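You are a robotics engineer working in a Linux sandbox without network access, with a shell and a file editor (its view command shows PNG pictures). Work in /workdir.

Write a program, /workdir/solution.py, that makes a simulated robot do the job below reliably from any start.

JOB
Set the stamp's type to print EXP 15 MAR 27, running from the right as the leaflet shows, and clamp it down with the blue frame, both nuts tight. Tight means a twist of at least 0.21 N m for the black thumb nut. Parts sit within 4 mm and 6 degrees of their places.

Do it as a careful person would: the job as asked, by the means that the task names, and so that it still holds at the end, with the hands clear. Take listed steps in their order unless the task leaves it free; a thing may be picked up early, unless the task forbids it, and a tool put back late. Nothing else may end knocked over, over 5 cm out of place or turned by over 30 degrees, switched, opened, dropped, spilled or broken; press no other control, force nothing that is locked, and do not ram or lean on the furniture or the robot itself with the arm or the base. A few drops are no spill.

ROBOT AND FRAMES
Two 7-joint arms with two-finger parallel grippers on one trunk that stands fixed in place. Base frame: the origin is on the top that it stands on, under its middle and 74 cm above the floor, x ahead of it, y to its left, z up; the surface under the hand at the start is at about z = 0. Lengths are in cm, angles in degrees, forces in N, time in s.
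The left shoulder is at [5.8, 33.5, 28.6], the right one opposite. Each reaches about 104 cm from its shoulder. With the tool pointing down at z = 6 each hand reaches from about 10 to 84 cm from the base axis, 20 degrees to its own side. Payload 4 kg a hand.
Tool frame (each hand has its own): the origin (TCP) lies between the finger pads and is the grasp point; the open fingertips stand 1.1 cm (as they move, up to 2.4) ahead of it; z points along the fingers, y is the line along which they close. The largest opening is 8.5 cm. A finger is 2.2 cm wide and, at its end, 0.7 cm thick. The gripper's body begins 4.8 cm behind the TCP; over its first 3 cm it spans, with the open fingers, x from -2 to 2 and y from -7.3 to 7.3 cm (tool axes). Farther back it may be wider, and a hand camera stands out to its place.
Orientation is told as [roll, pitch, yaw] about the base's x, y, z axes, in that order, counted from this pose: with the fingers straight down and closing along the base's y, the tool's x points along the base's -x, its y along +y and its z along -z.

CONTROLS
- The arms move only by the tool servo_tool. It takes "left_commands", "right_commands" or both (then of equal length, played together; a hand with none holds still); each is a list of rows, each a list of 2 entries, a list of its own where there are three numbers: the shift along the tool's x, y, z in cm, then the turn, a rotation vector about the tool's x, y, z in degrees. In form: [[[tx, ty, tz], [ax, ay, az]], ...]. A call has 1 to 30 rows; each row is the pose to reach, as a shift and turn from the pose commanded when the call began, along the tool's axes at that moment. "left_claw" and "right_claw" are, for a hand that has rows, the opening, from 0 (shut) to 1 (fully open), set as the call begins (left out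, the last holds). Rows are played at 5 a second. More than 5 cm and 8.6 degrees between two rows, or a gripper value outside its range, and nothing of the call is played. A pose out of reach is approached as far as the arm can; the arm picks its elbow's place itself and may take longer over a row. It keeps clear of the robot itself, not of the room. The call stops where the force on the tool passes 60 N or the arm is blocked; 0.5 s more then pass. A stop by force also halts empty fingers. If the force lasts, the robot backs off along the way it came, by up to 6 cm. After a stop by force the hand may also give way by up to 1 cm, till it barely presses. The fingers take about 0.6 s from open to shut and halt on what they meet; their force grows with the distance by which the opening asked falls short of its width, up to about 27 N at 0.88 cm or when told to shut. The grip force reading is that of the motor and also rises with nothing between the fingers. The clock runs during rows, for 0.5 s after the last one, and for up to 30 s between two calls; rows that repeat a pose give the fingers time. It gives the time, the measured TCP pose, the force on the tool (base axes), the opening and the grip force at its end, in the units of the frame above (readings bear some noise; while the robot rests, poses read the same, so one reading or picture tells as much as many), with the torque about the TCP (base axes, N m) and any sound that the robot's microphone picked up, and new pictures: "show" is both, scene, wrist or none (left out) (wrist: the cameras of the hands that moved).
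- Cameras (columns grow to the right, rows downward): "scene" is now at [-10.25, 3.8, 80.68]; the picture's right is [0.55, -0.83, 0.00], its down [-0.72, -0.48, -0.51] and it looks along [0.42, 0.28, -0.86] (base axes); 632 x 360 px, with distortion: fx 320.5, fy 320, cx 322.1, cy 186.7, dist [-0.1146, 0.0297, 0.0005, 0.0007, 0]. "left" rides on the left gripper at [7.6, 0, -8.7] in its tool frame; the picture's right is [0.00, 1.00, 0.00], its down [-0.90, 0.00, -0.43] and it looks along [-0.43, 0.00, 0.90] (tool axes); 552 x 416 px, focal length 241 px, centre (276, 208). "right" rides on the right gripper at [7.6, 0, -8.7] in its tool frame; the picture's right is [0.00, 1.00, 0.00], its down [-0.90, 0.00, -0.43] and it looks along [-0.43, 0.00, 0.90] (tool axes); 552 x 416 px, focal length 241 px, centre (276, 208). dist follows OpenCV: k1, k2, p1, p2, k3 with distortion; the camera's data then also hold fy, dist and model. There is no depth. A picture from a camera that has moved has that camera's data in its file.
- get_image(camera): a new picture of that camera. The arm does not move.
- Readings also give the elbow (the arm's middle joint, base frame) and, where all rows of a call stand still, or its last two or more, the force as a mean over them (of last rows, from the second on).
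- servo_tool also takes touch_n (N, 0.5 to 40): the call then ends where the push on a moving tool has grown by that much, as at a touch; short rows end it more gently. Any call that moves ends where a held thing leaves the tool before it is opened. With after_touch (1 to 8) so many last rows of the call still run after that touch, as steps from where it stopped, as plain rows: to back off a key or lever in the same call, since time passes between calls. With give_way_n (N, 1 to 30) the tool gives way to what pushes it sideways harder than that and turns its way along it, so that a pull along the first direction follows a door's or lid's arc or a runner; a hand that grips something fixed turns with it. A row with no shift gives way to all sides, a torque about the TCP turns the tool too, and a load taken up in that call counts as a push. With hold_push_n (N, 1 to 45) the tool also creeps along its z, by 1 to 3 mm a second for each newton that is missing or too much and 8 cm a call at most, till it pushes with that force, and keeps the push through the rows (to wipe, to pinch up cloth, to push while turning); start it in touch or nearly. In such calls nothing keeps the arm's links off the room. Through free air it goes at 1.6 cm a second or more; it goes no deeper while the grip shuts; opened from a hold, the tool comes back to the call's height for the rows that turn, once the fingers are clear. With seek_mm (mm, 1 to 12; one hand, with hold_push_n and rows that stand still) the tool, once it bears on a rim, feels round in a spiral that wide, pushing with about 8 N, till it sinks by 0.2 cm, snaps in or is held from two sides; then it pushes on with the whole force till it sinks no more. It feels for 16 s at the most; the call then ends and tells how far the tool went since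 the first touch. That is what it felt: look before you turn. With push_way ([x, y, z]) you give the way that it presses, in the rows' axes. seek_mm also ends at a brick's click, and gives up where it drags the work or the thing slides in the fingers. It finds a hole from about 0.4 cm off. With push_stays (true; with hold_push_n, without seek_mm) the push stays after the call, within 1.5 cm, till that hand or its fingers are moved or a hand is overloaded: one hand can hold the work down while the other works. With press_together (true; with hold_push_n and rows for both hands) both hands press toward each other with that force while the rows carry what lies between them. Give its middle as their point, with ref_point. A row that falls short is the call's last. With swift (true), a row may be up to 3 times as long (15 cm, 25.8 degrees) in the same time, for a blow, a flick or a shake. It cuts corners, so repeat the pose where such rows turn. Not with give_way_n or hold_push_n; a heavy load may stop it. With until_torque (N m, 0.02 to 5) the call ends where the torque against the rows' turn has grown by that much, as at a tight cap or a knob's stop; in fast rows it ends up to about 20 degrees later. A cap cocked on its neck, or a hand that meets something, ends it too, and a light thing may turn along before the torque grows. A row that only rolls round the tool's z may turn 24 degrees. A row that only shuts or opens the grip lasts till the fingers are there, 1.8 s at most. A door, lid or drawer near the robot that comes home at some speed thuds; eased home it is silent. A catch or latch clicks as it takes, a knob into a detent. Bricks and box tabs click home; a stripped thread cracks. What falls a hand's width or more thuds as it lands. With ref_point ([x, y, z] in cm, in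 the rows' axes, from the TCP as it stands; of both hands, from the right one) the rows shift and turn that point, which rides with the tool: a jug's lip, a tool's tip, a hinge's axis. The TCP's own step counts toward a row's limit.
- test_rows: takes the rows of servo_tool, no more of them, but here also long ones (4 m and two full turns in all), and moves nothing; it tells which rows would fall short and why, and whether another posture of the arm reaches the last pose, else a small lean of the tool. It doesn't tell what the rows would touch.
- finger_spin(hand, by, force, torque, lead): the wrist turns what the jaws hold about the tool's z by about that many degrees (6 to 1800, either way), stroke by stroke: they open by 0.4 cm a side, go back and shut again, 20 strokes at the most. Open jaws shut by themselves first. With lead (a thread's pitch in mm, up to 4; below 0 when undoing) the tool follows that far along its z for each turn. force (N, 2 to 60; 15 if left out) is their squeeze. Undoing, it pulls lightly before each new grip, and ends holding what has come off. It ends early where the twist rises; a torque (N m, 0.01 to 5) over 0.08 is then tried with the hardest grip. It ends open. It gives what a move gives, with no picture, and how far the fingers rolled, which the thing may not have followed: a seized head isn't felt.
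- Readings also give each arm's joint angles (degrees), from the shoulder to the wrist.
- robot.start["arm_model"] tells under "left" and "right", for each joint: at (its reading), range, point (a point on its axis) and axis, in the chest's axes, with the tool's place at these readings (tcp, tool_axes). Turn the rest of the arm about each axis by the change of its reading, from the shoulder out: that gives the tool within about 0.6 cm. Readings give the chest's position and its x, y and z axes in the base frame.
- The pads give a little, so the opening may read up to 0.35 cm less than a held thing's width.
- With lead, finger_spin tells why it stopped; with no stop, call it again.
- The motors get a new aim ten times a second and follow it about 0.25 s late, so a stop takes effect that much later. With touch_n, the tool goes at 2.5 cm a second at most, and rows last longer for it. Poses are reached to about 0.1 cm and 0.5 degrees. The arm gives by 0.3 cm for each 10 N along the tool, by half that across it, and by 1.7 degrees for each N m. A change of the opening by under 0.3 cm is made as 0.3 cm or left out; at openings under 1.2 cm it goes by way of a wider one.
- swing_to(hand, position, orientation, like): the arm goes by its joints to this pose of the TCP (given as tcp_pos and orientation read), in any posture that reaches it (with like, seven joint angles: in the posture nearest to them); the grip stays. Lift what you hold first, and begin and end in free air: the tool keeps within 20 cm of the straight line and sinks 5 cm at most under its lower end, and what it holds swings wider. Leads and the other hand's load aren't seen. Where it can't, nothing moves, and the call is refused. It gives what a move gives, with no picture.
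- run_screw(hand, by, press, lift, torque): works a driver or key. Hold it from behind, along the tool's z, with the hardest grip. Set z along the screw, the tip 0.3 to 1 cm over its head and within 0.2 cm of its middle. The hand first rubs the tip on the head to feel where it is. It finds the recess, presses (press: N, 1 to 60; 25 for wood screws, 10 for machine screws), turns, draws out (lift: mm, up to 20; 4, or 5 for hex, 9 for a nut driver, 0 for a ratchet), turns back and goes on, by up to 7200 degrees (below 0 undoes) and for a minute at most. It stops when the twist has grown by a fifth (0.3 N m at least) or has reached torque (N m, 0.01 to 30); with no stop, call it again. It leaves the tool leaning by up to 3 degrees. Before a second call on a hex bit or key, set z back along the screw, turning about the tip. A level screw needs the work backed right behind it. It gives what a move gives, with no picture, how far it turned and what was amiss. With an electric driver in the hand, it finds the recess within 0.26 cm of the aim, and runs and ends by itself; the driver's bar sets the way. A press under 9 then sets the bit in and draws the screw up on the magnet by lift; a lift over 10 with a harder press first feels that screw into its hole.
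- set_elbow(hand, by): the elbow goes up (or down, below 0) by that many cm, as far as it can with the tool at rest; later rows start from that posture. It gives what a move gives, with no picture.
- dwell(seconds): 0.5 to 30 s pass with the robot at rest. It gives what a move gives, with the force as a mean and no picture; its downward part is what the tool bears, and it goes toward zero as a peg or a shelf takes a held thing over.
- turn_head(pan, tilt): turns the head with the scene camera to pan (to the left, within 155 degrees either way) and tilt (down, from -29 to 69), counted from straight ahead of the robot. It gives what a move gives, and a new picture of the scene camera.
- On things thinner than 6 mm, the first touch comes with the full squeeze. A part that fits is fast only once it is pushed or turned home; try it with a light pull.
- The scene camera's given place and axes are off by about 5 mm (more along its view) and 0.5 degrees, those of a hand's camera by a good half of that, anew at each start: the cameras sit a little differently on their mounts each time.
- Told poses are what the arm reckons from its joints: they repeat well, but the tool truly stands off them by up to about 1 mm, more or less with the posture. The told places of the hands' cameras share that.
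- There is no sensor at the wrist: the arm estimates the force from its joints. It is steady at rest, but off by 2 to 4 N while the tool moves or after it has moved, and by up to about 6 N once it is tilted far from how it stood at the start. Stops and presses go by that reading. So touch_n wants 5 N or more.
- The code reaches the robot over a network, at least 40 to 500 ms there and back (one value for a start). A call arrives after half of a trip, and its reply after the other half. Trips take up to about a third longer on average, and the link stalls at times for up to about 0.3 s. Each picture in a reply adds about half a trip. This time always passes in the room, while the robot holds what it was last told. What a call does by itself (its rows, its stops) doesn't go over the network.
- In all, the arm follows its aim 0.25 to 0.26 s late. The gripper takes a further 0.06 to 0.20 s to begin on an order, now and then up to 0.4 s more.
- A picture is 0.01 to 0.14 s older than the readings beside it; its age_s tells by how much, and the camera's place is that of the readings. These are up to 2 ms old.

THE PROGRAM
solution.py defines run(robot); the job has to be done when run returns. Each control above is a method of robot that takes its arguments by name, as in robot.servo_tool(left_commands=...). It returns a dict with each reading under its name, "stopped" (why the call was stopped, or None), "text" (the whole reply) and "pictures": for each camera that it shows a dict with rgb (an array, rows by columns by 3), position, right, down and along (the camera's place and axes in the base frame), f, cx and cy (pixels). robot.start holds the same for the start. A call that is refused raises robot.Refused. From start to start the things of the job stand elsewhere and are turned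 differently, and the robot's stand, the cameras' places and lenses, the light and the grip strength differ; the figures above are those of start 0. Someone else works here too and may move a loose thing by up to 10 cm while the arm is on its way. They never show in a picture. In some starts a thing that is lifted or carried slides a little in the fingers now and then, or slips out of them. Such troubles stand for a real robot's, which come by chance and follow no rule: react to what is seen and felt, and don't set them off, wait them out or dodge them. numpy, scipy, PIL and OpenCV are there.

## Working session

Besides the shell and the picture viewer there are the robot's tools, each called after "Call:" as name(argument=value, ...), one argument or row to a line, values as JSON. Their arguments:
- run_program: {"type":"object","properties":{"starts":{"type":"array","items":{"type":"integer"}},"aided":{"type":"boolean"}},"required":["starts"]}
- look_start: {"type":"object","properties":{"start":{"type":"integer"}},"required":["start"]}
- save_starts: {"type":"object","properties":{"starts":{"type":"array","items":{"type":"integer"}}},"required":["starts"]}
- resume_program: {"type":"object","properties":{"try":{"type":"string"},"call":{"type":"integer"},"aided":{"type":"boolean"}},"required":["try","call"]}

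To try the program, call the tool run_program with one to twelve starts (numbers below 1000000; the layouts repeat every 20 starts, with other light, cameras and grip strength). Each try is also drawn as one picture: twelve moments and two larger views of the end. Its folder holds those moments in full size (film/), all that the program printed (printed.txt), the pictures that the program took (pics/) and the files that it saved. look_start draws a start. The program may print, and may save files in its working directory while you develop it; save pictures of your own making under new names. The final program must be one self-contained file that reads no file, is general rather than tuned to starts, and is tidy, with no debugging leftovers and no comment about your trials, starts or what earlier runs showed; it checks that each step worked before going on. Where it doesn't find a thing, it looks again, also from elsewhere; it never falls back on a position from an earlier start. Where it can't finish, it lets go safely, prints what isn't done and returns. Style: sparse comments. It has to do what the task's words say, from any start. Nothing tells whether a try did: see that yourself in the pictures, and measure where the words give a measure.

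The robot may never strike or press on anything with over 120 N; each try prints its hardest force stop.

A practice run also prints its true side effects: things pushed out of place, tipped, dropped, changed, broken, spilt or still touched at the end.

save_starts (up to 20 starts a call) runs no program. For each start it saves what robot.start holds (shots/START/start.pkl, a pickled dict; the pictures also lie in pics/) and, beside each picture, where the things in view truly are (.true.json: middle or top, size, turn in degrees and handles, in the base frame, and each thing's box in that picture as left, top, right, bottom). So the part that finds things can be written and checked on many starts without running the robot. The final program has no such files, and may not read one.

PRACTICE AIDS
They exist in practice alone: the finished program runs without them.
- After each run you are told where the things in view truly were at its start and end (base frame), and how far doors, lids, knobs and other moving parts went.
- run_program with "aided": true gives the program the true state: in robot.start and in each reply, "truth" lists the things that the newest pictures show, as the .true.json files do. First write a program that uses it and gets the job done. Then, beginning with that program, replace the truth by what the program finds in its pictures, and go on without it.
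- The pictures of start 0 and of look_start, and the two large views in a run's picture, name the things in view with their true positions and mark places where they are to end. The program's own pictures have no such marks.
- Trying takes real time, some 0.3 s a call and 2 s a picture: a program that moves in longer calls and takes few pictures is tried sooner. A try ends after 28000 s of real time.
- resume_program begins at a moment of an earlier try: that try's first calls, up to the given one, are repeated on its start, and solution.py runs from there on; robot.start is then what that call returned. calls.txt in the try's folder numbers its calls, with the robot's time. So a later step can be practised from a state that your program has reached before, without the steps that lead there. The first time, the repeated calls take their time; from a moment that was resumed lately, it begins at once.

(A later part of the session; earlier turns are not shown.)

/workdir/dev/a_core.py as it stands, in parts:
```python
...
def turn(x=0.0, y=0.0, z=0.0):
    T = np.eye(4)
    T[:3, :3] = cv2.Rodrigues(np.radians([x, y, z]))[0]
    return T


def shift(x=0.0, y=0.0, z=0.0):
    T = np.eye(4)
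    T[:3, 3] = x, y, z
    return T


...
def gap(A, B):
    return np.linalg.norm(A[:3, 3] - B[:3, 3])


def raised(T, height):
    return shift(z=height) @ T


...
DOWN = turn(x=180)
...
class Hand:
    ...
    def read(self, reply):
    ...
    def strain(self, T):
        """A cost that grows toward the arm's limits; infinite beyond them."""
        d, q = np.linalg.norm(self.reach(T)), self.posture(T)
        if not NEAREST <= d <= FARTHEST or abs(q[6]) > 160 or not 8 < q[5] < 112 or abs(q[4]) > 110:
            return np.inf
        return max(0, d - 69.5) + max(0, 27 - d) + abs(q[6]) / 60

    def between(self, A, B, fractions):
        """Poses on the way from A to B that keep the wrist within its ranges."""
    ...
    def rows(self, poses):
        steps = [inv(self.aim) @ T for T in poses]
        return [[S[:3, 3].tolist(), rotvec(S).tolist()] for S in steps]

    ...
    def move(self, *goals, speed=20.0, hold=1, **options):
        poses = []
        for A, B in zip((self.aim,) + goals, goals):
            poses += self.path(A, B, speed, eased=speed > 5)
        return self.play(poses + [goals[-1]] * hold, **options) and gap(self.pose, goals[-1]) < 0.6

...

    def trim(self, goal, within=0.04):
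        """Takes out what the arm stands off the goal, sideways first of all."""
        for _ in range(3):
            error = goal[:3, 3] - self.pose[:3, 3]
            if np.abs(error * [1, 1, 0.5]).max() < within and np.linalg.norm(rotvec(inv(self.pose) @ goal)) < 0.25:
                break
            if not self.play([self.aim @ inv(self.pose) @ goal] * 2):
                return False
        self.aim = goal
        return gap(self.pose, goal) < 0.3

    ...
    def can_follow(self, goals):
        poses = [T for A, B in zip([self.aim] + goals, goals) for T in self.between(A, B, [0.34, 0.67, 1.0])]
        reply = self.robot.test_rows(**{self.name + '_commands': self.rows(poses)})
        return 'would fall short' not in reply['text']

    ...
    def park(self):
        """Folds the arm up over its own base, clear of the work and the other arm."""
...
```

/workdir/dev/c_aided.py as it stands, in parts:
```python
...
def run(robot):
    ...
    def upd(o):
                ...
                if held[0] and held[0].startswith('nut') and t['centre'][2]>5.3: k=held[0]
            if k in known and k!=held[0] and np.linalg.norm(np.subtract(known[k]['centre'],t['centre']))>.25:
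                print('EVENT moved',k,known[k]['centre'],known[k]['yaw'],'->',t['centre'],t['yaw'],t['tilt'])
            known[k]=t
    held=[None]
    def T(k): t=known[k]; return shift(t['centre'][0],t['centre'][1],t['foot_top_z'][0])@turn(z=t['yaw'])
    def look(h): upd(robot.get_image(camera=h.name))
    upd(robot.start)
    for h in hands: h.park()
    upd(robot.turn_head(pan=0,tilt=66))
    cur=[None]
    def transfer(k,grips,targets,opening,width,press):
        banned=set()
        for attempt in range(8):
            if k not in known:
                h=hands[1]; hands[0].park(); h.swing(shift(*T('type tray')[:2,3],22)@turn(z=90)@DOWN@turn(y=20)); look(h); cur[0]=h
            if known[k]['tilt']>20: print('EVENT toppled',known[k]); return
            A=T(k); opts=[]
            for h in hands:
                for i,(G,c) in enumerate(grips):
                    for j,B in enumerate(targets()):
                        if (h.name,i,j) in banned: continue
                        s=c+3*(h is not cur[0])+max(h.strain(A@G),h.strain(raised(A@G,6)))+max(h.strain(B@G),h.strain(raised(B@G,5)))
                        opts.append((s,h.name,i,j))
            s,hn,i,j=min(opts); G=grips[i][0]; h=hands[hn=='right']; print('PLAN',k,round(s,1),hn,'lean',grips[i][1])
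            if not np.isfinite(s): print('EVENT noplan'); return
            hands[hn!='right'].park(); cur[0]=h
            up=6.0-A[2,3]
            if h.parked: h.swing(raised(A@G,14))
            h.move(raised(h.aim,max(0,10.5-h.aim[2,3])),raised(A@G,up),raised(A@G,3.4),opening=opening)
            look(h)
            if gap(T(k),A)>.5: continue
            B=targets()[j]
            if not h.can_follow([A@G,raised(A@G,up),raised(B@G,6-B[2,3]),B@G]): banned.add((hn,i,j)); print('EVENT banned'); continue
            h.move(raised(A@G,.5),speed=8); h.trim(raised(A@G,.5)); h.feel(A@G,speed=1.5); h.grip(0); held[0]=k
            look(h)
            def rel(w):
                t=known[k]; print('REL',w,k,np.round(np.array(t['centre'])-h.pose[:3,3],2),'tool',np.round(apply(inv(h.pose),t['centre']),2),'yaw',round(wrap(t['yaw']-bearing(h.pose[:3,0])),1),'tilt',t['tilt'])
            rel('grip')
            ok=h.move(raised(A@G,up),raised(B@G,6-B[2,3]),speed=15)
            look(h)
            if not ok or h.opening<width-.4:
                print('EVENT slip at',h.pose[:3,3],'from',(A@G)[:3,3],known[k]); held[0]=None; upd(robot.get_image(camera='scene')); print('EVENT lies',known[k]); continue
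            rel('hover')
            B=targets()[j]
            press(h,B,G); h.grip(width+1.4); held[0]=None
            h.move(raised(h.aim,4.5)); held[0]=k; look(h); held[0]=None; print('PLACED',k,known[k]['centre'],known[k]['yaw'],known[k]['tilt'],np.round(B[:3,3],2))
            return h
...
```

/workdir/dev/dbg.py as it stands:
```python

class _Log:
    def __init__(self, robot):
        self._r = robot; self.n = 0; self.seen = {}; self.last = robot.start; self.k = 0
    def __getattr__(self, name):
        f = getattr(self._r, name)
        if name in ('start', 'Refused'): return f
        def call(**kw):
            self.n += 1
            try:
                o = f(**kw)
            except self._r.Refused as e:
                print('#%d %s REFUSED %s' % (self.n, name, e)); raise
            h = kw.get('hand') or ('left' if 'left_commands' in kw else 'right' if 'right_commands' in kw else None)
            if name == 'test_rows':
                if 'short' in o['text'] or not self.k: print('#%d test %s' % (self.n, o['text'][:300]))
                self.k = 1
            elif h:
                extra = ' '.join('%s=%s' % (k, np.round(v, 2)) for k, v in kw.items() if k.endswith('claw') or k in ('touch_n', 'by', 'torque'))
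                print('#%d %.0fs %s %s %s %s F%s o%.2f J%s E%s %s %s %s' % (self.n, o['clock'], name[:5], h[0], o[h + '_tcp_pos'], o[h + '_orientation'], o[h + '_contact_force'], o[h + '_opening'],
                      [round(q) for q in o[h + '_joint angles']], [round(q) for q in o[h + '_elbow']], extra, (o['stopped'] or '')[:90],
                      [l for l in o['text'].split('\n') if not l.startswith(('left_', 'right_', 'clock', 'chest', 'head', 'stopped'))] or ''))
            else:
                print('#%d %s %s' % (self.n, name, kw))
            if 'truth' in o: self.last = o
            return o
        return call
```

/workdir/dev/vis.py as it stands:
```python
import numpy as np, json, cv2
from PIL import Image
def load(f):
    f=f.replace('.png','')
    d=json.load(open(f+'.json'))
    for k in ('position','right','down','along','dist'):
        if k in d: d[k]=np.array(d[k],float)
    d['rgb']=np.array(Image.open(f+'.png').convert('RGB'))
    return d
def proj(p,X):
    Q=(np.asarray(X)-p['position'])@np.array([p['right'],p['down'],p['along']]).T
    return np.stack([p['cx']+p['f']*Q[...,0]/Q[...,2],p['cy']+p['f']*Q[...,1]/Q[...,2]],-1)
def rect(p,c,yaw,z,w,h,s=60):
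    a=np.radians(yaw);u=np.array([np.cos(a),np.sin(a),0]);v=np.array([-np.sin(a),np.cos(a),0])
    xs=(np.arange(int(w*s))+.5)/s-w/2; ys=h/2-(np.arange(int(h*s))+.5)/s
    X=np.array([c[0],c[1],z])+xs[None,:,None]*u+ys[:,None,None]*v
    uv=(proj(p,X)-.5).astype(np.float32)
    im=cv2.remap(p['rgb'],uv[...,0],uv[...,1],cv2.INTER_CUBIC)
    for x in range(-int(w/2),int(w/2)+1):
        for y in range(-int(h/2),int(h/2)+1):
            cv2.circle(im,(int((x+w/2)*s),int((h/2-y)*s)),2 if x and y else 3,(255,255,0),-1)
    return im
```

```bash
cd /workdir; cat dev/fit0.py
```

```text
import numpy as np, cv2
from scipy.spatial.transform import Rotation as Rot
from scipy.optimize import least_squares
from scipy.ndimage import gaussian_filter1d
from vis import load
from PIL import Image
def rz(a):
    a=np.radians(a);c,s=np.cos(a),np.sin(a);return np.array([[c,-s,0],[s,c,0],[0,0,1.]])
def loop(pts): 
    pts=np.array(pts,float); return [(pts[i],pts[(i+1)%len(pts)]) for i in range(len(pts))]
def rect(x0,x1,y0,y1,z): return loop([(x0,y0,z),(x1,y0,z),(x1,y1,z),(x0,y1,z)])
def posts(x0,x1,y0,y1,z0,z1): return [((x,y,z0),(x,y,z1)) for x in (x0,x1) for y in (y0,y1)]
def cam(p,m):
    A=np.array([p['right'],p['down'],p['along']])
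    return p['position']+A.T@m[:3], Rot.from_rotvec(m[3:],degrees=True).as_matrix().T@A
def proj(p,m,X):
    C,A=cam(p,m);Q=(X-C)@A.T
    return np.stack([p['cx']-.5+p['f']*Q[...,0]/Q[...,2],p['cy']-.5+p['f']*Q[...,1]/Q[...,2]],-1)
def hidden(P,C,boxes,eps=0.015):
    h=np.zeros(len(P),bool);D=C-P;D[np.abs(D)<1e-9]=1e-9
    for b in boxes:
        lo=np.array(b[0::2])+eps;hi=np.array(b[1::2])-eps
        a=(lo-P)/D;c=(hi-P)/D
        t0=np.minimum(a,c).max(1);t1=np.maximum(a,c).min(1)
        h|=(t1>np.maximum(t0,0))&(t0<1)
    return h
def measure(p,a,b,R):
    d=b-a;L=np.linalg.norm(d,axis=1);n=np.c_[-d[:,1],d[:,0]]/np.maximum(L,1e-6)[:,None]
    off=np.arange(-R-3,R+3.01,.25);t=np.linspace(0.05,.95,10)
    q=a[:,None,None]+d[:,None,None]*t[None,:,None,None]+n[:,None,None]*off[None,None,:,None]
    q=q.reshape(-1,len(off),2).astype(np.float32)
    if 'f32' not in p: p['f32']=p['rgb'].astype(np.float32)
    pr=cv2.remap(p['f32'],q[...,0],q[...,1],cv2.INTER_CUBIC,borderMode=cv2.BORDER_REPLICATE).reshape(len(a),len(t),len(off),3).mean(1)
    g=np.linalg.norm(gaussian_filter1d(pr,2,axis=1,order=1),axis=2)*4
    g=gaussian_filter1d(g,3,axis=1)
    pk=(g[:,1:-1]>=g[:,:-2])&(g[:,1:-1]>g[:,2:])&(np.abs(off[1:-1])<=R)
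    sc=np.where(pk,np.sqrt(g[:,1:-1])*np.exp(-.5*(off[1:-1]/(R*.7))**2),0)
    k=sc.argmax(1)+1;i=np.arange(len(a))
    y0,y1,y2=g[i,k-1],g[i,k],g[i,k+1]
    o=off[k]+.25*np.clip(.5*(y0-y2)/np.minimum(y0-2*y1+y2,-1e-9),-1,1)
    w=np.where(sc.max(1)>0,np.clip((y1-1.5)/8,0,1),0)*np.minimum(1,L/8)**.5
    return (a+b)/2+n*o[:,None],n,w
GR=np.zeros((416,552),np.uint8)
cv2.fillPoly(GR,[np.array([(0,416),(0,325),(70,305),(110,295),(165,234),(203,234),(207,295),(185,335),(205,355),(350,355),(370,335),(352,295),(355,234),(392,234),(445,295),(485,305),(552,325),(552,416)])],1)
def fit(views,model,par,free,prior={},Rs=(8,5,3,2,2,1.5),extra=None):
    """model(par)-> list of (R,t,edges,boxes); par['m0'..'m5'] mount"""
    def mount(q): return np.array([q['m%d'%i] for i in range(6)])
    cnt=[[max(1,int(round(np.linalg.norm(np.subtract(b,a))/1.0))) for a,b in E] for _,_,E,_ in model(par)]
    def segs(q):
        out=[]
        for (R,t,E,B),c in zip(model(q),cnt):
            E=np.array(E,float);i=np.repeat(np.arange(len(E)),c);n=np.repeat(c,c);k=np.concatenate([np.arange(x) for x in c])
            d=E[i,1]-E[i,0]
            out.append(np.stack([E[i,0]+d*((k+.12)/n)[:,None],E[i,0]+d*((k+.88)/n)[:,None]],1)@R.T+t)
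        return np.concatenate(out)
    for Rr in Rs:
        S=segs(par);m=mount(par);obs=[]
        for p in views:
            C,A=cam(p,m);ok=((S-C)@A[2]>3).all(1)
            for R,t,E,B in model(par):
                for e in (0,1): ok&=~hidden((S[:,e]-t)@R,R.T@(C-t),B)
            uv=proj(p,m,S);ok&=((uv>4)&(uv<[548,412])).all((1,2))
            ui=np.clip(uv,0,[551,415]).astype(int);ok&=~GR[ui[...,1],ui[...,0]].any(1)
            idx=np.flatnonzero(ok)
            if len(idx): obs.append((p,idx)+measure(p,uv[idx,0],uv[idx,1],Rr))
        def res(x):
            q=dict(par);q.update(zip(free,x));S=segs(q);m=mount(q)
            r=[((proj(p,m,S[i]).mean(1)-u)*n).sum(1)*w for p,i,u,n,w in obs]
            return np.concatenate(r+[[(q[k]-v)/s*.1 for k,(v,s) in prior.items()]])
        s=least_squares(res,[par[k] for k in free],loss='cauchy',f_scale=Rr/4,max_nfev=12)
        par=dict(par);par.update(zip(free,s.x))
    cov=np.linalg.pinv(s.jac.T@s.jac)*np.median(np.abs(s.fun))**2*2.2
    print('med',np.median(np.abs(s.fun)),len(s.fun),' '.join(f'{k}={par[k]:.3f}±{np.sqrt(cov[i,i]):.3f}' for i,k in enumerate(free)))
    return par,obs,segs(par)
def draw(par,obs,S,out,sc=3,sel=None,cols=2,crop=None):
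    m=np.array([par['m%d'%i] for i in range(6)]);ims=[]
    for j,(p,i,u,n,w) in enumerate(obs):
        if sel and j not in sel: continue
        im=cv2.resize(p['rgb'],None,fx=sc,fy=sc,interpolation=cv2.INTER_CUBIC)
        im=(255*(im/255.)**.7).astype(np.uint8)
        uv=(proj(p,m,S[i])+.5)*sc-.5
        for (a,b) in uv: cv2.line(im,tuple(((a*.7+b*.3)*16).astype(int)),tuple(((a*.3+b*.7)*16).astype(int)),(0,255,0),1,cv2.LINE_AA,4)
        if crop: im=im[crop[1]*sc:crop[3]*sc,crop[0]*sc:crop[2]*sc]
        ims.append(im)
    while len(ims)%cols: ims.append(ims[0]*0)
    Image.fromarray(np.vstack([np.hstack(ims[k:k+cols]) for k in range(0,len(ims),cols)])).save(out)
def holder(q):
    a,b,c=q['ba'],q['bb'],q['bz'];d,e,z=q['ta'],q['tb'],q['tz'];sa,sb,sz=q['sa'],q['sb'],q['sz'];r=q['ra']
    E=rect(-a,a,-b,b,c)+rect(-d,d,-e,e,z)+rect(-sa,sa,-sb,sb,z)+rect(-sa,sa,-sb,sb,sz)+posts(-sa,sa,-sb,sb,sz,z)
    E+=[((-r,-b,0),(r,-b,0)),((-r,-e,c),(r,-e,c))]+[((x,-b,0),(x,-b,c)) for x in (-r,r)]+[((x,-e,c),(x,-b,c)) for x in (-r,r)]
    B=[(-a,a,-b,b,-1,c),(-d,-sa,-e,e,0,z),(sa,d,-e,e,0,z),(-d,d,-e,-sb,0,z),(-d,d,sb,e,0,z)]
    return (rz(q['hy']),np.array([q['hx'],q['hyy'],q['z0']]),E,B)
def piece(q,w,h):
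    f,hf,u=q['pf'],q['ph'],q['pu']
    poly=[(-f,0),(f,0),(f,hf),(u,hf),(u,h),(-u,h),(-u,hf),(-f,hf)]
    E=[e for x in (-w,w) for e in loop([(x,y,z) for y,z in poly])]+[((-w,y,z),(w,y,z)) for y,z in poly]
    return E,[(-w,w,-f,f,-1,hf),(-w,w,-u,u,0,h)]
```

View /workdir/start0/pics/000_scene.png

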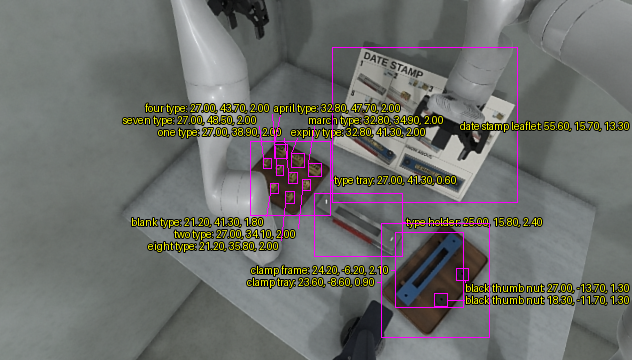

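```bash
cd /workdir; cut -c1-330 runs/008_start15/printed.txt | head -70; ls runs/008_start15/pics runs/004_start8/pics | head -120
```

```text
#1 2s servo l [44.63, 43.98, 36.03] [0.0, -0.1, 0.0] F[0.0, 0.2, 2.1] o8.51 J[9, 13, 32, 84, -7, 85, -156] E[16, 32, 70]   ["left joints allow a turn about the tool's z of: [340.0, -20.0]"]
#2 3s servo l [39.94, 44.01, 35.97] [0.0, -0.1, 0.0] F[-1.0, 0.2, 1.4] o8.51 J[10, 6, 32, 91, -3, 84, -158] E[11, 33, 70]   ["left joints allow a turn about the tool's z of: [330.0, -20.0]"]
#3 12s swing l [37.49, 27.44, 61.53] [0.0, 29.9, 170.2] F[-0.9, 2.5, -0.2] o8.51 J[12, -12, 1, 66, 1, 96, 0] E[-2, 35, 70]   
#4 20s swing r [37.48, -38.52, 61.6] [-0.1, 29.9, 170.1] F[-1.4, -0.2, -0.9] o8.51 J[-8, -12, 2, 66, 0, 96, 0] E[-3, -32, 70]   
#5 turn_head {'pan': 0, 'tilt': 66}
PLAN expiry type 4.3 right lean 0
#6 26s swing r [27.76, 31.34, 18.4] [0.2, -0.1, -90.2] F[0.2, 0.7, 0.6] o8.51 J[71, 60, -1, 30, 1, 90, 18] E[18, 1, 49]   
#7 29s servo r [27.81, 31.26, 7.92] [-0.4, 0.1, -89.8] F[0.5, -0.8, 0.6] o4.40 J[70, 64, -2, 42, 2, 74, 19] E[19, 2, 47] right_claw=0.52  ["right joints allow a turn about the tool's z of: [210.0, -170.0]"]
#8 get_image {'camera': 'right'}
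#9 test every row is in reach
#10 31s servo r [27.77, 31.25, 5.02] [-0.4, 0.1, -89.8] F[0.2, -0.2, -0.9] o4.40 J[70, 65, -2, 44, 2, 71, 18] E[19, 3, 46]   ["right joints allow a turn about the tool's z of: [210.0, -170.0]"]
#11 33s servo r [27.82, 31.37, 4.93] [0.2, 0.1, -89.7] F[0.3, -0.4, 1.1] o4.40 J[71, 65, -2, 44, 2, 71, 18] E[19, 3, 46]   ["right joints allow a turn about the tool's z of: [210.0, -170.0]"]
#12 34s servo r [27.81, 31.25, 5.02] [0.2, 0.1, -90.3] F[0.4, 0.6, 0.8] o4.40 J[71, 65, -2, 44, 2, 70, 18] E[19, 3, 46]   ["right joints allow a turn about the tool's z of: [210.0, -170.0]"]
#13 35s servo r [27.85, 31.34, 4.87] [-0.3, -0.4, -90.3] F[-1.0, -0.8, 0.9] o4.40 J[70, 66, -2, 43, 2, 72, 18] E[19, 3, 46]   ["right joints allow a turn about the tool's z of: [210.0, -170.0]"]
#14 37s servo r [27.82, 31.28, 4.41] [-0.4, -0.4, -90.3] F[-0.7, -1.3, 0.8] o4.40 J[70, 66, -2, 43, 2, 71, 18] E[19, 3, 46] touch_n=6.0  ["right joints allow a turn about the tool's z of: [210.0, -170.0]"]
#15 38s servo r [27.78, 31.33, 4.48] [-0.3, -0.4, -90.2] F[-0.8, -1.0, 0.6] o1.61 J[70, 66, -2, 43, 2, 71, 18] E[19, 3, 46] right_claw=0.0  ["right joints allow a turn about the tool's z of: [210.0, -170.0]"]
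#16 get_image {'camera': 'right'}
REL grip expiry type [ 0.12 -0.03 -2.48] tool [-0.01  0.13  2.48] yaw -179.8 tilt 0
#17 44s servo r [17.01, -3.58, 10.0] [0.1, -0.4, -172.0] F[0.3, 0.0, -1.4] o1.61 J[83, 22, 18, 128, -13, 32, -47] E[8, -18, 68]   ["right joints allow a turn about the tool's z of: [170.0, -310.0]"]
#18 get_image {'camera': 'right'}
REL hover expiry type [-0.01  0.08 -2.9 ] tool [ 0.02 -0.09  2.9 ] yaw -180.0 tilt 0
#19 46s servo r [17.01, -3.67, 6.9] [0.1, -0.4, -172.0] F[0.3, -0.8, -0.4] o1.61 J[80, 26, 15, 130, -16, 26, -44] E[10, -15, 66]   ["right joints allow a turn about the tool's z of: [170.0, -310.0]"]
#20 47s servo r [17.01, -3.66, 6.78] [0.2, 0.1, -172.0] F[1.0, -0.2, -0.6] o1.61 J[81, 26, 16, 130, -16, 25, -45] E[9, -14, 66]   ["right joints allow a turn about the tool's z of: [170.0, -310.0]"]
#21 50s servo r [17.03, -3.67, 5.66] [0.2, 0.1, -172.0] F[0.3, -1.6, 2.2] o1.61 J[80, 28, 14, 131, -17, 23, -44] E[10, -13, 66] touch_n=8 stopped in row 8 (right hand): the force on the tool changed by as much as was asked; the  ["right joints allow a turn about the tool's z of: [170.0, -310.0]"]
#22 51s servo r [16.76, -3.72, 5.65] [0.2, 0.2, -171.9] F[3.6, -1.2, 0.3] o1.61 J[81, 28, 14, 131, -17, 23, -45] E[10, -13, 66] touch_n=6.0  ["right joints allow a turn about the tool's z of: [170.0, -310.0]"]
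#23 52s servo r [16.67, -3.72, 5.64] [0.2, 0.2, -171.9] F[1.7, -0.2, 0.4] o3.04 J[81, 28, 14, 131, -17, 23, -45] E[10, -13, 66] right_claw=0.35  ["right joints allow a turn about the tool's z of: [170.0, -310.0]"]
#24 54s servo r [16.72, -3.66, 10.16] [0.2, 0.3, -171.9] F[1.1, 0.8, 0.7] o3.04 J[85, 21, 19, 128, -12, 32, -49] E[8, -18, 68]   ["right joints allow a turn about the tool's z of: [170.0, -310.0]"]
#25 get_image {'camera': 'right'}
PLACED expiry type [16.8, -3.7, 2.8] -172.0 0 [17.   -3.66  1.4 ]
PLAN blank type 1.1 right lean 0
#26 58s servo r [16.24, 26.62, 10.03] [-0.1, 0.3, -102.2] F[1.3, -0.3, 0.1] o4.44 J[80, 50, 0, 67, 0, 62, -2] E[12, -1, 55] right_claw=0.52  ["right hand out of reach, approached as far as the arm can: row 14 (row 14: the arm would meet the robot's body; short by 1.8 cm and 4.0 degrees)", "right joints allow a turn about the too
#27 get_image {'camera': 'right'}
#29 61s servo r [16.27, 26.61, 7.12] [-0.1, 0.3, -102.3] F[1.2, -1.0, 2.0] o4.44 J[80, 52, 0, 68, 0, 59, -2] E[12, 0, 54]   ["right joints allow a turn about the tool's z of: [0.0, -10.0]"]
#30 servo_tool REFUSED row 1 steps farther than a row can; nothing moved
Traceback (most recent call last):
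  File "solution.py", line 319, in run
    transfer(n+' type',grips,lambda:[T('type holder')@shift(edge-w/2-g,0,1.4)],4.4,1.6,press); edge-=w
    ~~~~~~~~^^^^^^^^^^^^^^^^^^^^^^^^^^^^^^^^^^^^^^^^^^^^^^^^^^^^^^^^^^^^^^^^^^^^^^^^^^^^^^^^^
  File "solution.py", line 293, in transfer
    h.move(raised(A@G,.5),speed=8); h.trim(raised(A@G,.5)); h.feel(A@G,speed=1.5); h.grip(0); held[0]=k
                                    ~~~~~~^^^^^^^^^^^^^^^^
  File "solution.py", line 179, in trim
    if not self.play([self.aim @ inv(self.pose) @ goal] * 2):
           ~~~~~~~~~^^^^^^^^^^^^^^^^^^^^^^^^^^^^^^^^^^^^^^^^
  File "solution.py", line 157, in play
    self.read(self.robot.servo_tool(**{self.name + '_commands': self.rows(part)}, **options))
              ~~~~~~~~~~~~~~~~~~~~~^^^^^^^^^^^^^^^^^^^^^^^^^^^^^^^^^^^^^^^^^^^^^^^^^^^^^^^^^
  File "solution.py", line 228, in call
    o = f(**kw)
Refused: row 1 steps farther than a row can; nothing moved
runs/004_start8/pics:
000_left.json
000_left.png
000_right.json
000_right.png
000_scene.json
000_scene.png
005_right.json
005_right.png
006_right.json
006_right.png
007_right.json
007_right.png
009_right.json
009_right.png
010_right.json
010_right.png
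011_right.json
011_right.png
013_right.json
013_right.png
014_right.json
014_right.png
016_right.json
016_right.png
017_right.json
017_right.png
018_right.json
018_right.png
020_right.json
020_right.png
021_right.json
021_right.png
022_right.json
022_right.png
024_right.json
024_right.png
025_right.json
025_right.png
026_right.json
026_right.png
028_right.json
028_right.png
029_right.json
029_right.png
031_right.json
031_right.png
032_right.json
032_right.png
033_right.json
033_right.png
036_right.json
036_right.png
037_right.json
037_right.png
039_right.json
039_right.png
040_right.json
040_right.png
041_right.json
041_right.png
046_left.json
046_left.png
047_left.json
047_left.png
049_left.json
049_left.png
050_left.json
050_left.png
051_left.json
051_left.png
053_left.json
053_left.png
055_left.json
055_left.png
056_scene.json
056_scene.png
057_scene.json
057_scene.png
058_scene.json
058_scene.png

runs/008_start15/pics:
000_left.json
000_left.png
000_right.json
000_right.png
000_scene.json
000_scene.png
007_scene.json
007_scene.png
011_right.json
011_right.png
020_right.json
020_right.png
023_right.json
023_right.png
031_right.json
031_right.png
034_right.json
034_right.png
```

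View /workdir/runs/008_start15/film.png

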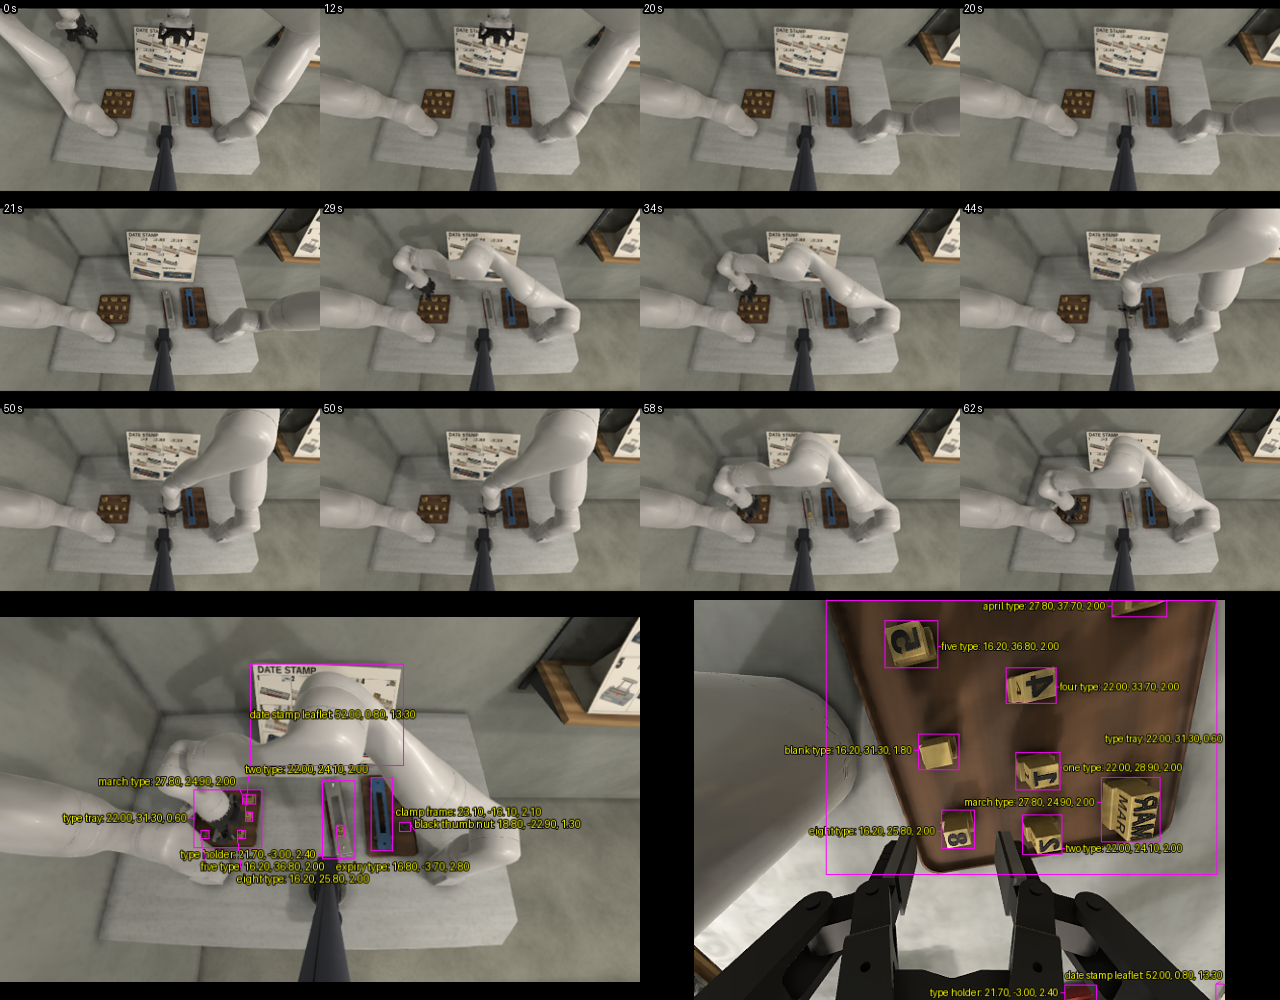

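```bash
cd /workdir/dev; cat > e6.py <<'E'

def run(robot):
    print(robot.start['text'][:1500])
    hands={}
    for n in ('left','right'):
        h=Hand.__new__(Hand); h.robot=robot; h.name=n; h.side=1 if n=='left' else -1
        h.shoulder=np.array([5.8,33*h.side,28.6]); h.read(robot.start); h.aim=h.pose; h.parked=False; hands[n]=h
    h=hands['right']
    h.move(shift(26,25,12)@turn(z=90)@DOWN,opening=3.2)
    def test(h,G):
        poses=[T for A,B in zip([h.aim,raised(G,5)],[raised(G,5),G]) for T in h.between(A,B,[.34,.67,1])]
        t=robot.test_rows(**{h.name+'_commands':h.rows(poses)})['text']
        return t
    for P in ((16.2,31.3),(16.2,36.8),(17.5,31.3),(19,31.3)):
      for head in (90,-90):
        for a in (-30,-15,0,15,30):
            G=shift(P[0],P[1],2.05)@turn(x=a)@turn(z=head)@DOWN@shift(z=-2.4)
            t=test(h,G); print(P,'head',head,'leanx',a,round(h.strain(G),1),t[:200].replace('\n',' '))
    for P in ((16.2,31.3),(16.2,36.8)):
      for head in (0,180):
        for a in (0,8,16,24):
            G=shift(P[0],P[1],2.05)@turn(y=a)@turn(z=head)@DOWN@shift(z=-2.4)
            t=test(h,G); print(P,'head',head,'leany',a,round(h.strain(G),1),t[:200].replace('\n',' '))
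E
cat a_core.py e6.py > ../solution.py; head -c 1500 ../runs/008_start15/calls.txt; tail -n 16 ../runs/008_start15/calls.txt | cut -c1-150
```

```text
1 1.5 s servo_tool
2 3.0 s servo_tool
3 12.1 s swing_to
4 19.9 s swing_to
5 21.4 s turn_head
6 26.2 s swing_to
7 28.7 s servo_tool
8 29.1 s get_image
9 29.6 s test_rows
10 31.3 s servo_tool
11 32.6 s servo_tool
12 34.0 s servo_tool
13 35.3 s servo_tool
14 36.6 s servo_tool
15 38.3 s servo_tool
16 38.6 s get_image
17 43.6 s servo_tool
18 44.0 s get_image
19 45.9 s servo_tool
20 47.2 s servo_tool
21 49.6 s servo_tool
22 50.9 s servo_tool
23 52.5 s servo_tool
24 53.9 s servo_tool
25 54.4 s get_image
26 58.3 s servo_tool
27 58.6 s get_image
28 59.2 s test_rows
29 60.9 s servo_tool
14 36.6 s servo_tool
15 38.3 s servo_tool
16 38.6 s get_image
17 43.6 s servo_tool
18 44.0 s get_image
19 45.9 s servo_tool
20 47.2 s servo_tool
21 49.6 s servo_tool
22 50.9 s servo_tool
23 52.5 s servo_tool
24 53.9 s servo_tool
25 54.4 s get_image
26 58.3 s servo_tool
27 58.6 s get_image
28 59.2 s test_rows
29 60.9 s servo_tool
```

Call:
resume_program(
  try="008_start15",
  call=25,
)

```text
start 15: the program ran to its end; ended at 81 s after 57 calls; force stops 0; side effects: none; picture: runs/009_start15/film.png
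truly, at the start (base frame, cm): type holder middle [21.7, -3.0, 2.4], turned -172.0 degrees; expiry type middle [27.8, 31.3, 2.0], turned -90.0 degrees; blank type middle [16.2, 31.3, 1.8], turned -90.0 degrees; one type middle [22.0, 28.9, 2.0], turned -90.0 degrees; five type middle [16.2, 36.8, 2.0], turned -90.0 degrees; march type middle [27.8, 24.9, 2.0], turned -90.0 degrees; two type middle [22.0, 24.1, 2.0], turned -90.0 degrees; seven type middle [22.0, 38.5, 2.0], turned -90.0 degrees; clamp frame middle [23.1, -16.1, 2.1], turned 2.0 degrees; black thumb nut middle [18.8, -22.9, 1.3], turned -178.0 degrees; black thumb nut middle [27.8, -22.7, 1.3], turned -178.0 degrees; date stamp leaflet middle [52.0, 0.8, 13.3], turned -94.0 degrees; april type middle [27.8, 37.7, 2.0], turned -90.0 degrees; four type middle [22.0, 33.7, 2.0], turned -90.0 degrees; type tray middle [22.0, 31.3, 0.6], turned -90.0 degrees; clamp tray middle [23.2, -18.6, 0.9], turned -88.0 degrees
truly, at the end (base frame, cm): type holder middle [21.7, -3.0, 2.4], turned -172.0 degrees; expiry type middle [16.8, -3.7, 2.8], turned -172.0 degrees; blank type middle [16.2, 31.3, 1.8], turned -90.0 degrees; one type middle [22.0, 28.9, 2.0], turned -90.0 degrees; five type middle [16.2, 36.8, 2.0], turned -90.0 degrees; march type middle [27.8, 24.9, 2.0], turned -90.0 degrees; two type middle [22.0, 24.1, 2.0], turned -90.0 degrees; seven type middle [22.0, 38.5, 2.0], turned -90.0 degrees; clamp frame middle [23.1, -16.1, 2.1], turned 2.0 degrees; black thumb nut middle [18.8, -22.9, 1.3], turned -178.0 degrees; black thumb nut middle [27.8, -22.7, 1.3], turned -178.0 degrees; type tray middle [22.0, 31.3, 0.6], turned -90.0 degrees; four type middle [22.0, 33.7, 2.0], turned -90.0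 degrees; eight type middle [16.2, 25.8, 2.0], turned -90.0 degrees; april type middle [27.8, 37.7, 2.0], turned -90.0 degrees; date stamp leaflet middle [52.0, 0.8, 13.3], turned -94.0 degrees
would meet the robot's body; short by 1.0 cm and 7.0 degrees; no clear posture reaches the last pose from here; it does with the tool turned
(16.2, 31.3) head 0 leany 8 1.2 every row is in reach
(16.2, 31.3) head 0 leany 16 1.1 every row is in reach
(16.2, 31.3) head 0 leany 24 1.1 every row is in reach
(16.2, 31.3) head 180 leany 0 1.7 right hand would fall short: row 2, 3, 4, 5, 6 (row 2: the arm would meet the robot's body; short by 0.7 cm and 5.0 degrees; no clear posture reaches the last pose from here; it does with the tool tur
(16.2, 31.3) head 180 leany 8 1.8 right hand would fall short: row 3, 4, 5, 6 (row 3: the arm would meet the robot's body; short by 3.4 cm and 26.0 degrees; no clear posture reaches the last pose from here; it does with the tool turne
(16.2, 31.3) head 180 leany 16 1.9 right hand would fall short: row 3, 4, 5, 6 (row 3: the arm would meet the robot's body; short by 1.2 cm and 9.0 degrees; no clear posture reaches the last pose from here; it does with the tool turned
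(16.2, 31.3) head 180 leany 24 1.9 every row is in reach
(16.2, 36.8) head 0 leany 0 2.8 right hand would fall short: row 3, 4, 5, 6 (row 3: the arm would meet the robot's body; short by 1.0 cm and 6.0 degrees; no clear posture reaches the last pose from here; it does with the tool turned
(16.2, 36.8) head 0 leany 8 3.5 every row is in reach
(16.2, 36.8) head 0 leany 16 inf every row is in reach
(16.2, 36.8) head 0 leany 24 inf right hand would fall short: row 3, 4 (row 3: joint 4 at its end (1 is at the shoulder); short by 0.8 cm and 4.0 degrees; another posture of the arm reaches the last pose)
(16.2, 36.8) head 180 leany 0 3.0 right hand would fall short: row 3, 4, 5, 6 (row 3: the arm would meet the robot's body; short by 5.0 cm and 29.0 degrees; no clear posture reaches the last pose from here)
(16.2, 36.8) head 180 leany 8 3.9 right hand would fall short: row 3, 4, 5, 6 (row 3: the arm would meet the robot's body; short by 3.5 cm and 21.0 degrees; no clear posture reaches the last pose from here; it does with the tool turne
(16.2, 36.8) head 180 leany 16 inf right hand would fall short: row 3, 4, 5, 6 (row 3: the arm would meet the robot's body; short by 1.0 cm and 6.0 degrees; no clear posture reaches the last pose from here; it does with the tool turned
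(16.2, 36.8) head 180 leany 24 inf right hand would fall short: row 3, 4 (row 3: joint 4 at its end (1 is at the shoulder); short by 0.6 cm and 3.0 degrees; another posture of the arm reaches the last pose)
```

```bash
cd /workdir; grep leanx runs/009_start15/printed.txt | cut -c1-220; python3 - <<'E'
import pickle
st=pickle.load(open('shots/15/start.pkl','rb'))
print(st['arm_model']['right'])
E
```

```text
(16.2, 31.3) head 90 leanx -30 inf right hand would fall short: row 2, 3, 4, 5, 6 (row 2: the arm is stretched; short by 1.5 cm and 3.0 degrees; no clear posture reaches the last pose from here)
(16.2, 31.3) head 90 leanx -15 inf right hand would fall short: row 3, 4, 5, 6 (row 3: the arm would meet the robot's body; short by 2.8 cm and 3.0 degrees; no clear posture reaches the last pose from here; it does with 
(16.2, 31.3) head 90 leanx 0 0.2 right hand would fall short: row 3, 4, 5, 6 (row 3: the arm would meet the robot's body; short by 2.2 cm and 0.0 degrees; no clear posture reaches the last pose from here; it does with th
(16.2, 31.3) head 90 leanx 15 0.2 right hand would fall short: row 3, 4, 5, 6 (row 3: the arm would meet the robot's body; short by 1.1 cm and 1.0 degrees; no clear posture reaches the last pose from here; it does with t
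(16.2, 31.3) head 90 leanx 30 inf every row is in reach
(16.2, 31.3) head -90 leanx -30 inf right hand would fall short: row 2, 3, 4, 5, 6 (row 2: joint 4 at its end (1 is at the shoulder); short by 1.3 cm and 18.0 degrees; no clear posture reaches the last pose from here)
(16.2, 31.3) head -90 leanx -15 inf right hand would fall short: row 3, 4, 5, 6 (row 3: the arm would meet the robot's body; short by 1.8 cm and 27.0 degrees; no clear posture reaches the last pose from here; it does wit
(16.2, 31.3) head -90 leanx 0 inf right hand would fall short: row 3, 4, 5, 6 (row 3: the arm would meet the robot's body; short by 1.2 cm and 18.0 degrees; no clear posture reaches the last pose from here; it does with 
(16.2, 31.3) head -90 leanx 15 inf right hand would fall short: row 3, 4, 5, 6 (row 3: the arm would meet the robot's body; short by 0.4 cm and 7.0 degrees; no clear posture reaches the last pose from here; it does with 
(16.2, 31.3) head -90 leanx 30 inf every row is in reach
(16.2, 36.8) head 90 leanx -30 inf right hand would fall short: row 2, 3, 4, 5, 6 (row 2: the arm is stretched; short by 3.9 cm and 7.0 degrees; no clear posture reaches the last pose from here)
(16.2, 36.8) head 90 leanx -15 inf right hand would fall short: row 2, 3, 4, 5, 6 (row 2: joint 4 at its end (1 is at the shoulder); short by 0.3 cm and 0.0 degrees; no clear posture reaches the last pose from here)
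(16.2, 36.8) head 90 leanx 0 1.5 right hand would fall short: row 3, 4, 5, 6 (row 3: the arm would meet the robot's body; short by 3.4 cm and 0.0 degrees; no clear posture reaches the last pose from here; it does with th
(16.2, 36.8) head 90 leanx 15 0.2 right hand would fall short: row 3, 4, 5, 6 (row 3: the arm would meet the robot's body; short by 3.4 cm and 3.0 degrees; no clear posture reaches the last pose from here; it does with t
(16.2, 36.8) head 90 leanx 30 0.6 right hand would fall short: row 3, 4, 5, 6 (row 3: the arm would meet the robot's body; short by 3.0 cm and 6.0 degrees; no clear posture reaches the last pose from here; it does with t
(16.2, 36.8) head -90 leanx -30 inf right hand would fall short: row 2, 3, 4, 5, 6 (row 2: joint 4 at its end (1 is at the shoulder); short by 3.6 cm and 38.0 degrees; no clear posture reaches the last pose from here)
(16.2, 36.8) head -90 leanx -15 inf right hand would fall short: row 3, 4, 5, 6 (row 3: joint 4 at its end (1 is at the shoulder); short by 5.3 cm and 58.0 degrees; no clear posture reaches the last pose from here)
(16.2, 36.8) head -90 leanx 0 inf right hand would fall short: row 3, 4, 5, 6 (row 3: the arm would meet the robot's body; short by 2.7 cm and 31.0 degrees; no clear posture reaches the last pose from here; it does with 
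(16.2, 36.8) head -90 leanx 15 inf right hand would fall short: row 3, 4, 5, 6 (row 3: the arm would meet the robot's body; short by 2.2 cm and 27.0 degrees; no clear posture reaches the last pose from here; it does with
(16.2, 36.8) head -90 leanx 30 2.4 right hand would fall short: row 3, 4, 5, 6 (row 3: the arm would meet the robot's body; short by 1.6 cm and 20.0 degrees; no clear posture reaches the last pose from here; it does with
(17.5, 31.3) head 90 leanx -30 inf right hand would fall short: row 2, 3, 4, 5, 6 (row 2: joint 4 at its end (1 is at the shoulder); short by 1.3 cm and 3.0 degrees; no clear posture reaches the last pose from here)
(17.5, 31.3) head 90 leanx -15 inf right hand would fall short: row 3, 4, 5, 6 (row 3: the arm is stretched; short by 1.1 cm and 1.0 degrees; no clear posture reaches the last pose from here; it does with the tool turned
(17.5, 31.3) head 90 leanx 0 0.2 right hand would fall short: row 3, 4, 5, 6 (row 3: the arm would meet the robot's body; short by 0.9 cm and 0.0 degrees; no clear posture reaches the last pose from here; it does with th
(17.5, 31.3) head 90 leanx 15 0.3 every row is in reach
(17.5, 31.3) head 90 leanx 30 1.1 every row is in reach
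(17.5, 31.3) head -90 leanx -30 inf right hand would fall short: row 2, 3, 4, 5, 6 (row 2: joint 4 at its end (1 is at the shoulder); short by 1.3 cm and 20.0 degrees; no clear posture reaches the last pose from here)
(17.5, 31.3) head -90 leanx -15 inf right hand would fall short: row 3, 4, 5, 6 (row 3: the arm would meet the robot's body; short by 1.1 cm and 18.0 degrees; no clear posture reaches the last pose from here; it does wit
(17.5, 31.3) head -90 leanx 0 inf right hand would fall short: row 3, 4, 5, 6 (row 3: the arm would meet the robot's body; short by 0.6 cm and 10.0 degrees; no clear posture reaches the last pose from here; it does with 
(17.5, 31.3) head -90 leanx 15 inf every row is in reach
(17.5, 31.3) head -90 leanx 30 1.9 every row is in reach
(19, 31.3) head 90 leanx -30 inf right hand would fall short: row 2, 3, 4, 5, 6 (row 2: joint 4 at its end (1 is at the shoulder); short by 1.3 cm and 4.0 degrees; no clear posture reaches the last pose from here; it doe
(19, 31.3) head 90 leanx -15 inf right hand would fall short: row 3, 4, 5, 6 (row 3: joint 4 at its end (1 is at the shoulder); short by 1.0 cm and 2.0 degrees; no clear posture reaches the last pose from here; it does w
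(19, 31.3) head 90 leanx 0 0.2 every row is in reach
(19, 31.3) head 90 leanx 15 0.3 every row is in reach
(19, 31.3) head 90 leanx 30 1.1 every row is in reach
(19, 31.3) head -90 leanx -30 inf right hand would fall short: row 2, 3, 4, 5, 6 (row 2: joint 4 at its end (1 is at the shoulder); short by 1.3 cm and 21.0 degrees; no clear posture reaches the last pose from here; it d
(19, 31.3) head -90 leanx -15 inf right hand would fall short: row 3, 4, 5, 6 (row 3: joint 4 at its end (1 is at the shoulder); short by 1.0 cm and 17.0 degrees; no clear posture reaches the last pose from here; it does
(19, 31.3) head -90 leanx 0 inf every row is in reach
(19, 31.3) head -90 leanx 15 inf every row is in reach
(19, 31.3) head -90 leanx 30 1.9 every row is in reach
{'at': [44.99, 17.94, 0.86, 76.94, -0.27, 85.24, 135.92], 'range': [[-175.0, 175.0], [-126.0, 126.0], [-175.0, 175.0], [2.0, 145.0], [-175.0, 175.0], [-117.0, 117.0], [-175.0, 175.0]], 'point': [[6.0, -33.0, -12.83], [6.38, -33.38, 0.0], [11.41, -29.25, 20.02], [15.55, -24.21, 40.03], [30.01, -9.29, 38.26], [37.57, -1.93, 37.36], [37.53, -1.94, 20.61]], 'axis': [[0.0, 0.0, 1.0], [-0.7069, 0.7073, 0.0], [-0.2178, -0.2177, -0.9514], [-0.6968, 0.7172, -0.0046], [-0.7149, -0.694, 0.085], [-0.6965, 0.7175, 0.0001], [0.0015, 0.0014, 1.0]], 'slides': [False, False, False, False, False, False, False], 'tcp': [37.51, -1.96, 6.41], 'tool_axes': [[-1.0, -0.0013, 0.0015], [-0.0013, 1.0, -0.0014], [-0.0015, -0.0014, -1.0]]}
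```

```bash
cd /workdir/dev; python3 - <<'E'
s=open('a_core.py').read()
s=s.replace("""            self.read(self.robot.servo_tool(**{self.name + '_commands': self.rows(part)}, **options))
            if self.stopped:
""","""            reply = self.read(self.robot.servo_tool(**{self.name + '_commands': self.rows(part)}, **options))
            if self.stopped or gap(self.pose, part[-1]) > 1.0 or 'out of reach' in reply['text']:
""")
s=s.replace("def trim(self, goal, within=0.04):","def trim(self, goal, within=0.06):").replace("for _ in range(3):\n            error","for _ in range(2):\n            error").replace("< 0.25:\n                break","< 0.6:\n                break")
open('a_core.py','w').write(s)
s=open('dbg.py').read()
s=s.replace("print(","_say(").replace("class _Log:","def _say(*a):\n    with open('log.txt','a') as f: print(*a,file=f)\n\n\nclass _Log:")
s=s.replace("startswith(('left_',","startswith(('left joints','right joints','left_',")
open('dbg.py','w').write(s)
s=open('c_aided.py').read()
s=s.replace("print('PLAN","_say('PLAN").replace("print('REL","_say('REL").replace("print('PLACED","_say('PLACED")
s=s.replace("print('EVENT slip at',h.pose[:3,3],'from',(A@G)[:3,3],known[k])","print('EVENT slip',k,'at',h.pose[:3,3],'from',np.round((A@G)[:3,3],1))").replace("print('EVENT lies',known[k])","print('EVENT lies',known[k]['centre'],known[k]['yaw'],known[k]['tilt'])")
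s=s.replace("print('EVENT toppled',known[k])","print('EVENT toppled',k)")
s=s.replace("            h.move(raised(h.aim,max(0,10.5-h.aim[2,3])),raised(A@G,up),raised(A@G,3.4),opening=opening)\n","            if not h.can_follow([raised(h.aim,max(0,10.5-h.aim[2,3])),raised(A@G,up),A@G]): banned.add((hn,i,j)); _say('EVENT banned'); continue\n            h.move(raised(h.aim,max(0,10.5-h.aim[2,3])),raised(A@G,up),raised(A@G,3.4),opening=opening)\n")
s=s.replace("print('EVENT banned')","_say('EVENT banned')")
s=s.replace("    for h in hands: h.park()\n    upd(robot.get_image(camera='scene'))","    for h in hands: h.park()\n    upd(robot.get_image(camera='scene'))")
s=s.replace("            look(h)\n            def rel(w):","            def rel(w):").replace("            rel('grip')\n","")
open('c_aided.py','w').write(s)
E
cat a_core.py dbg.py c_aided.py > ../solution.py
```

```text
(no output)
```

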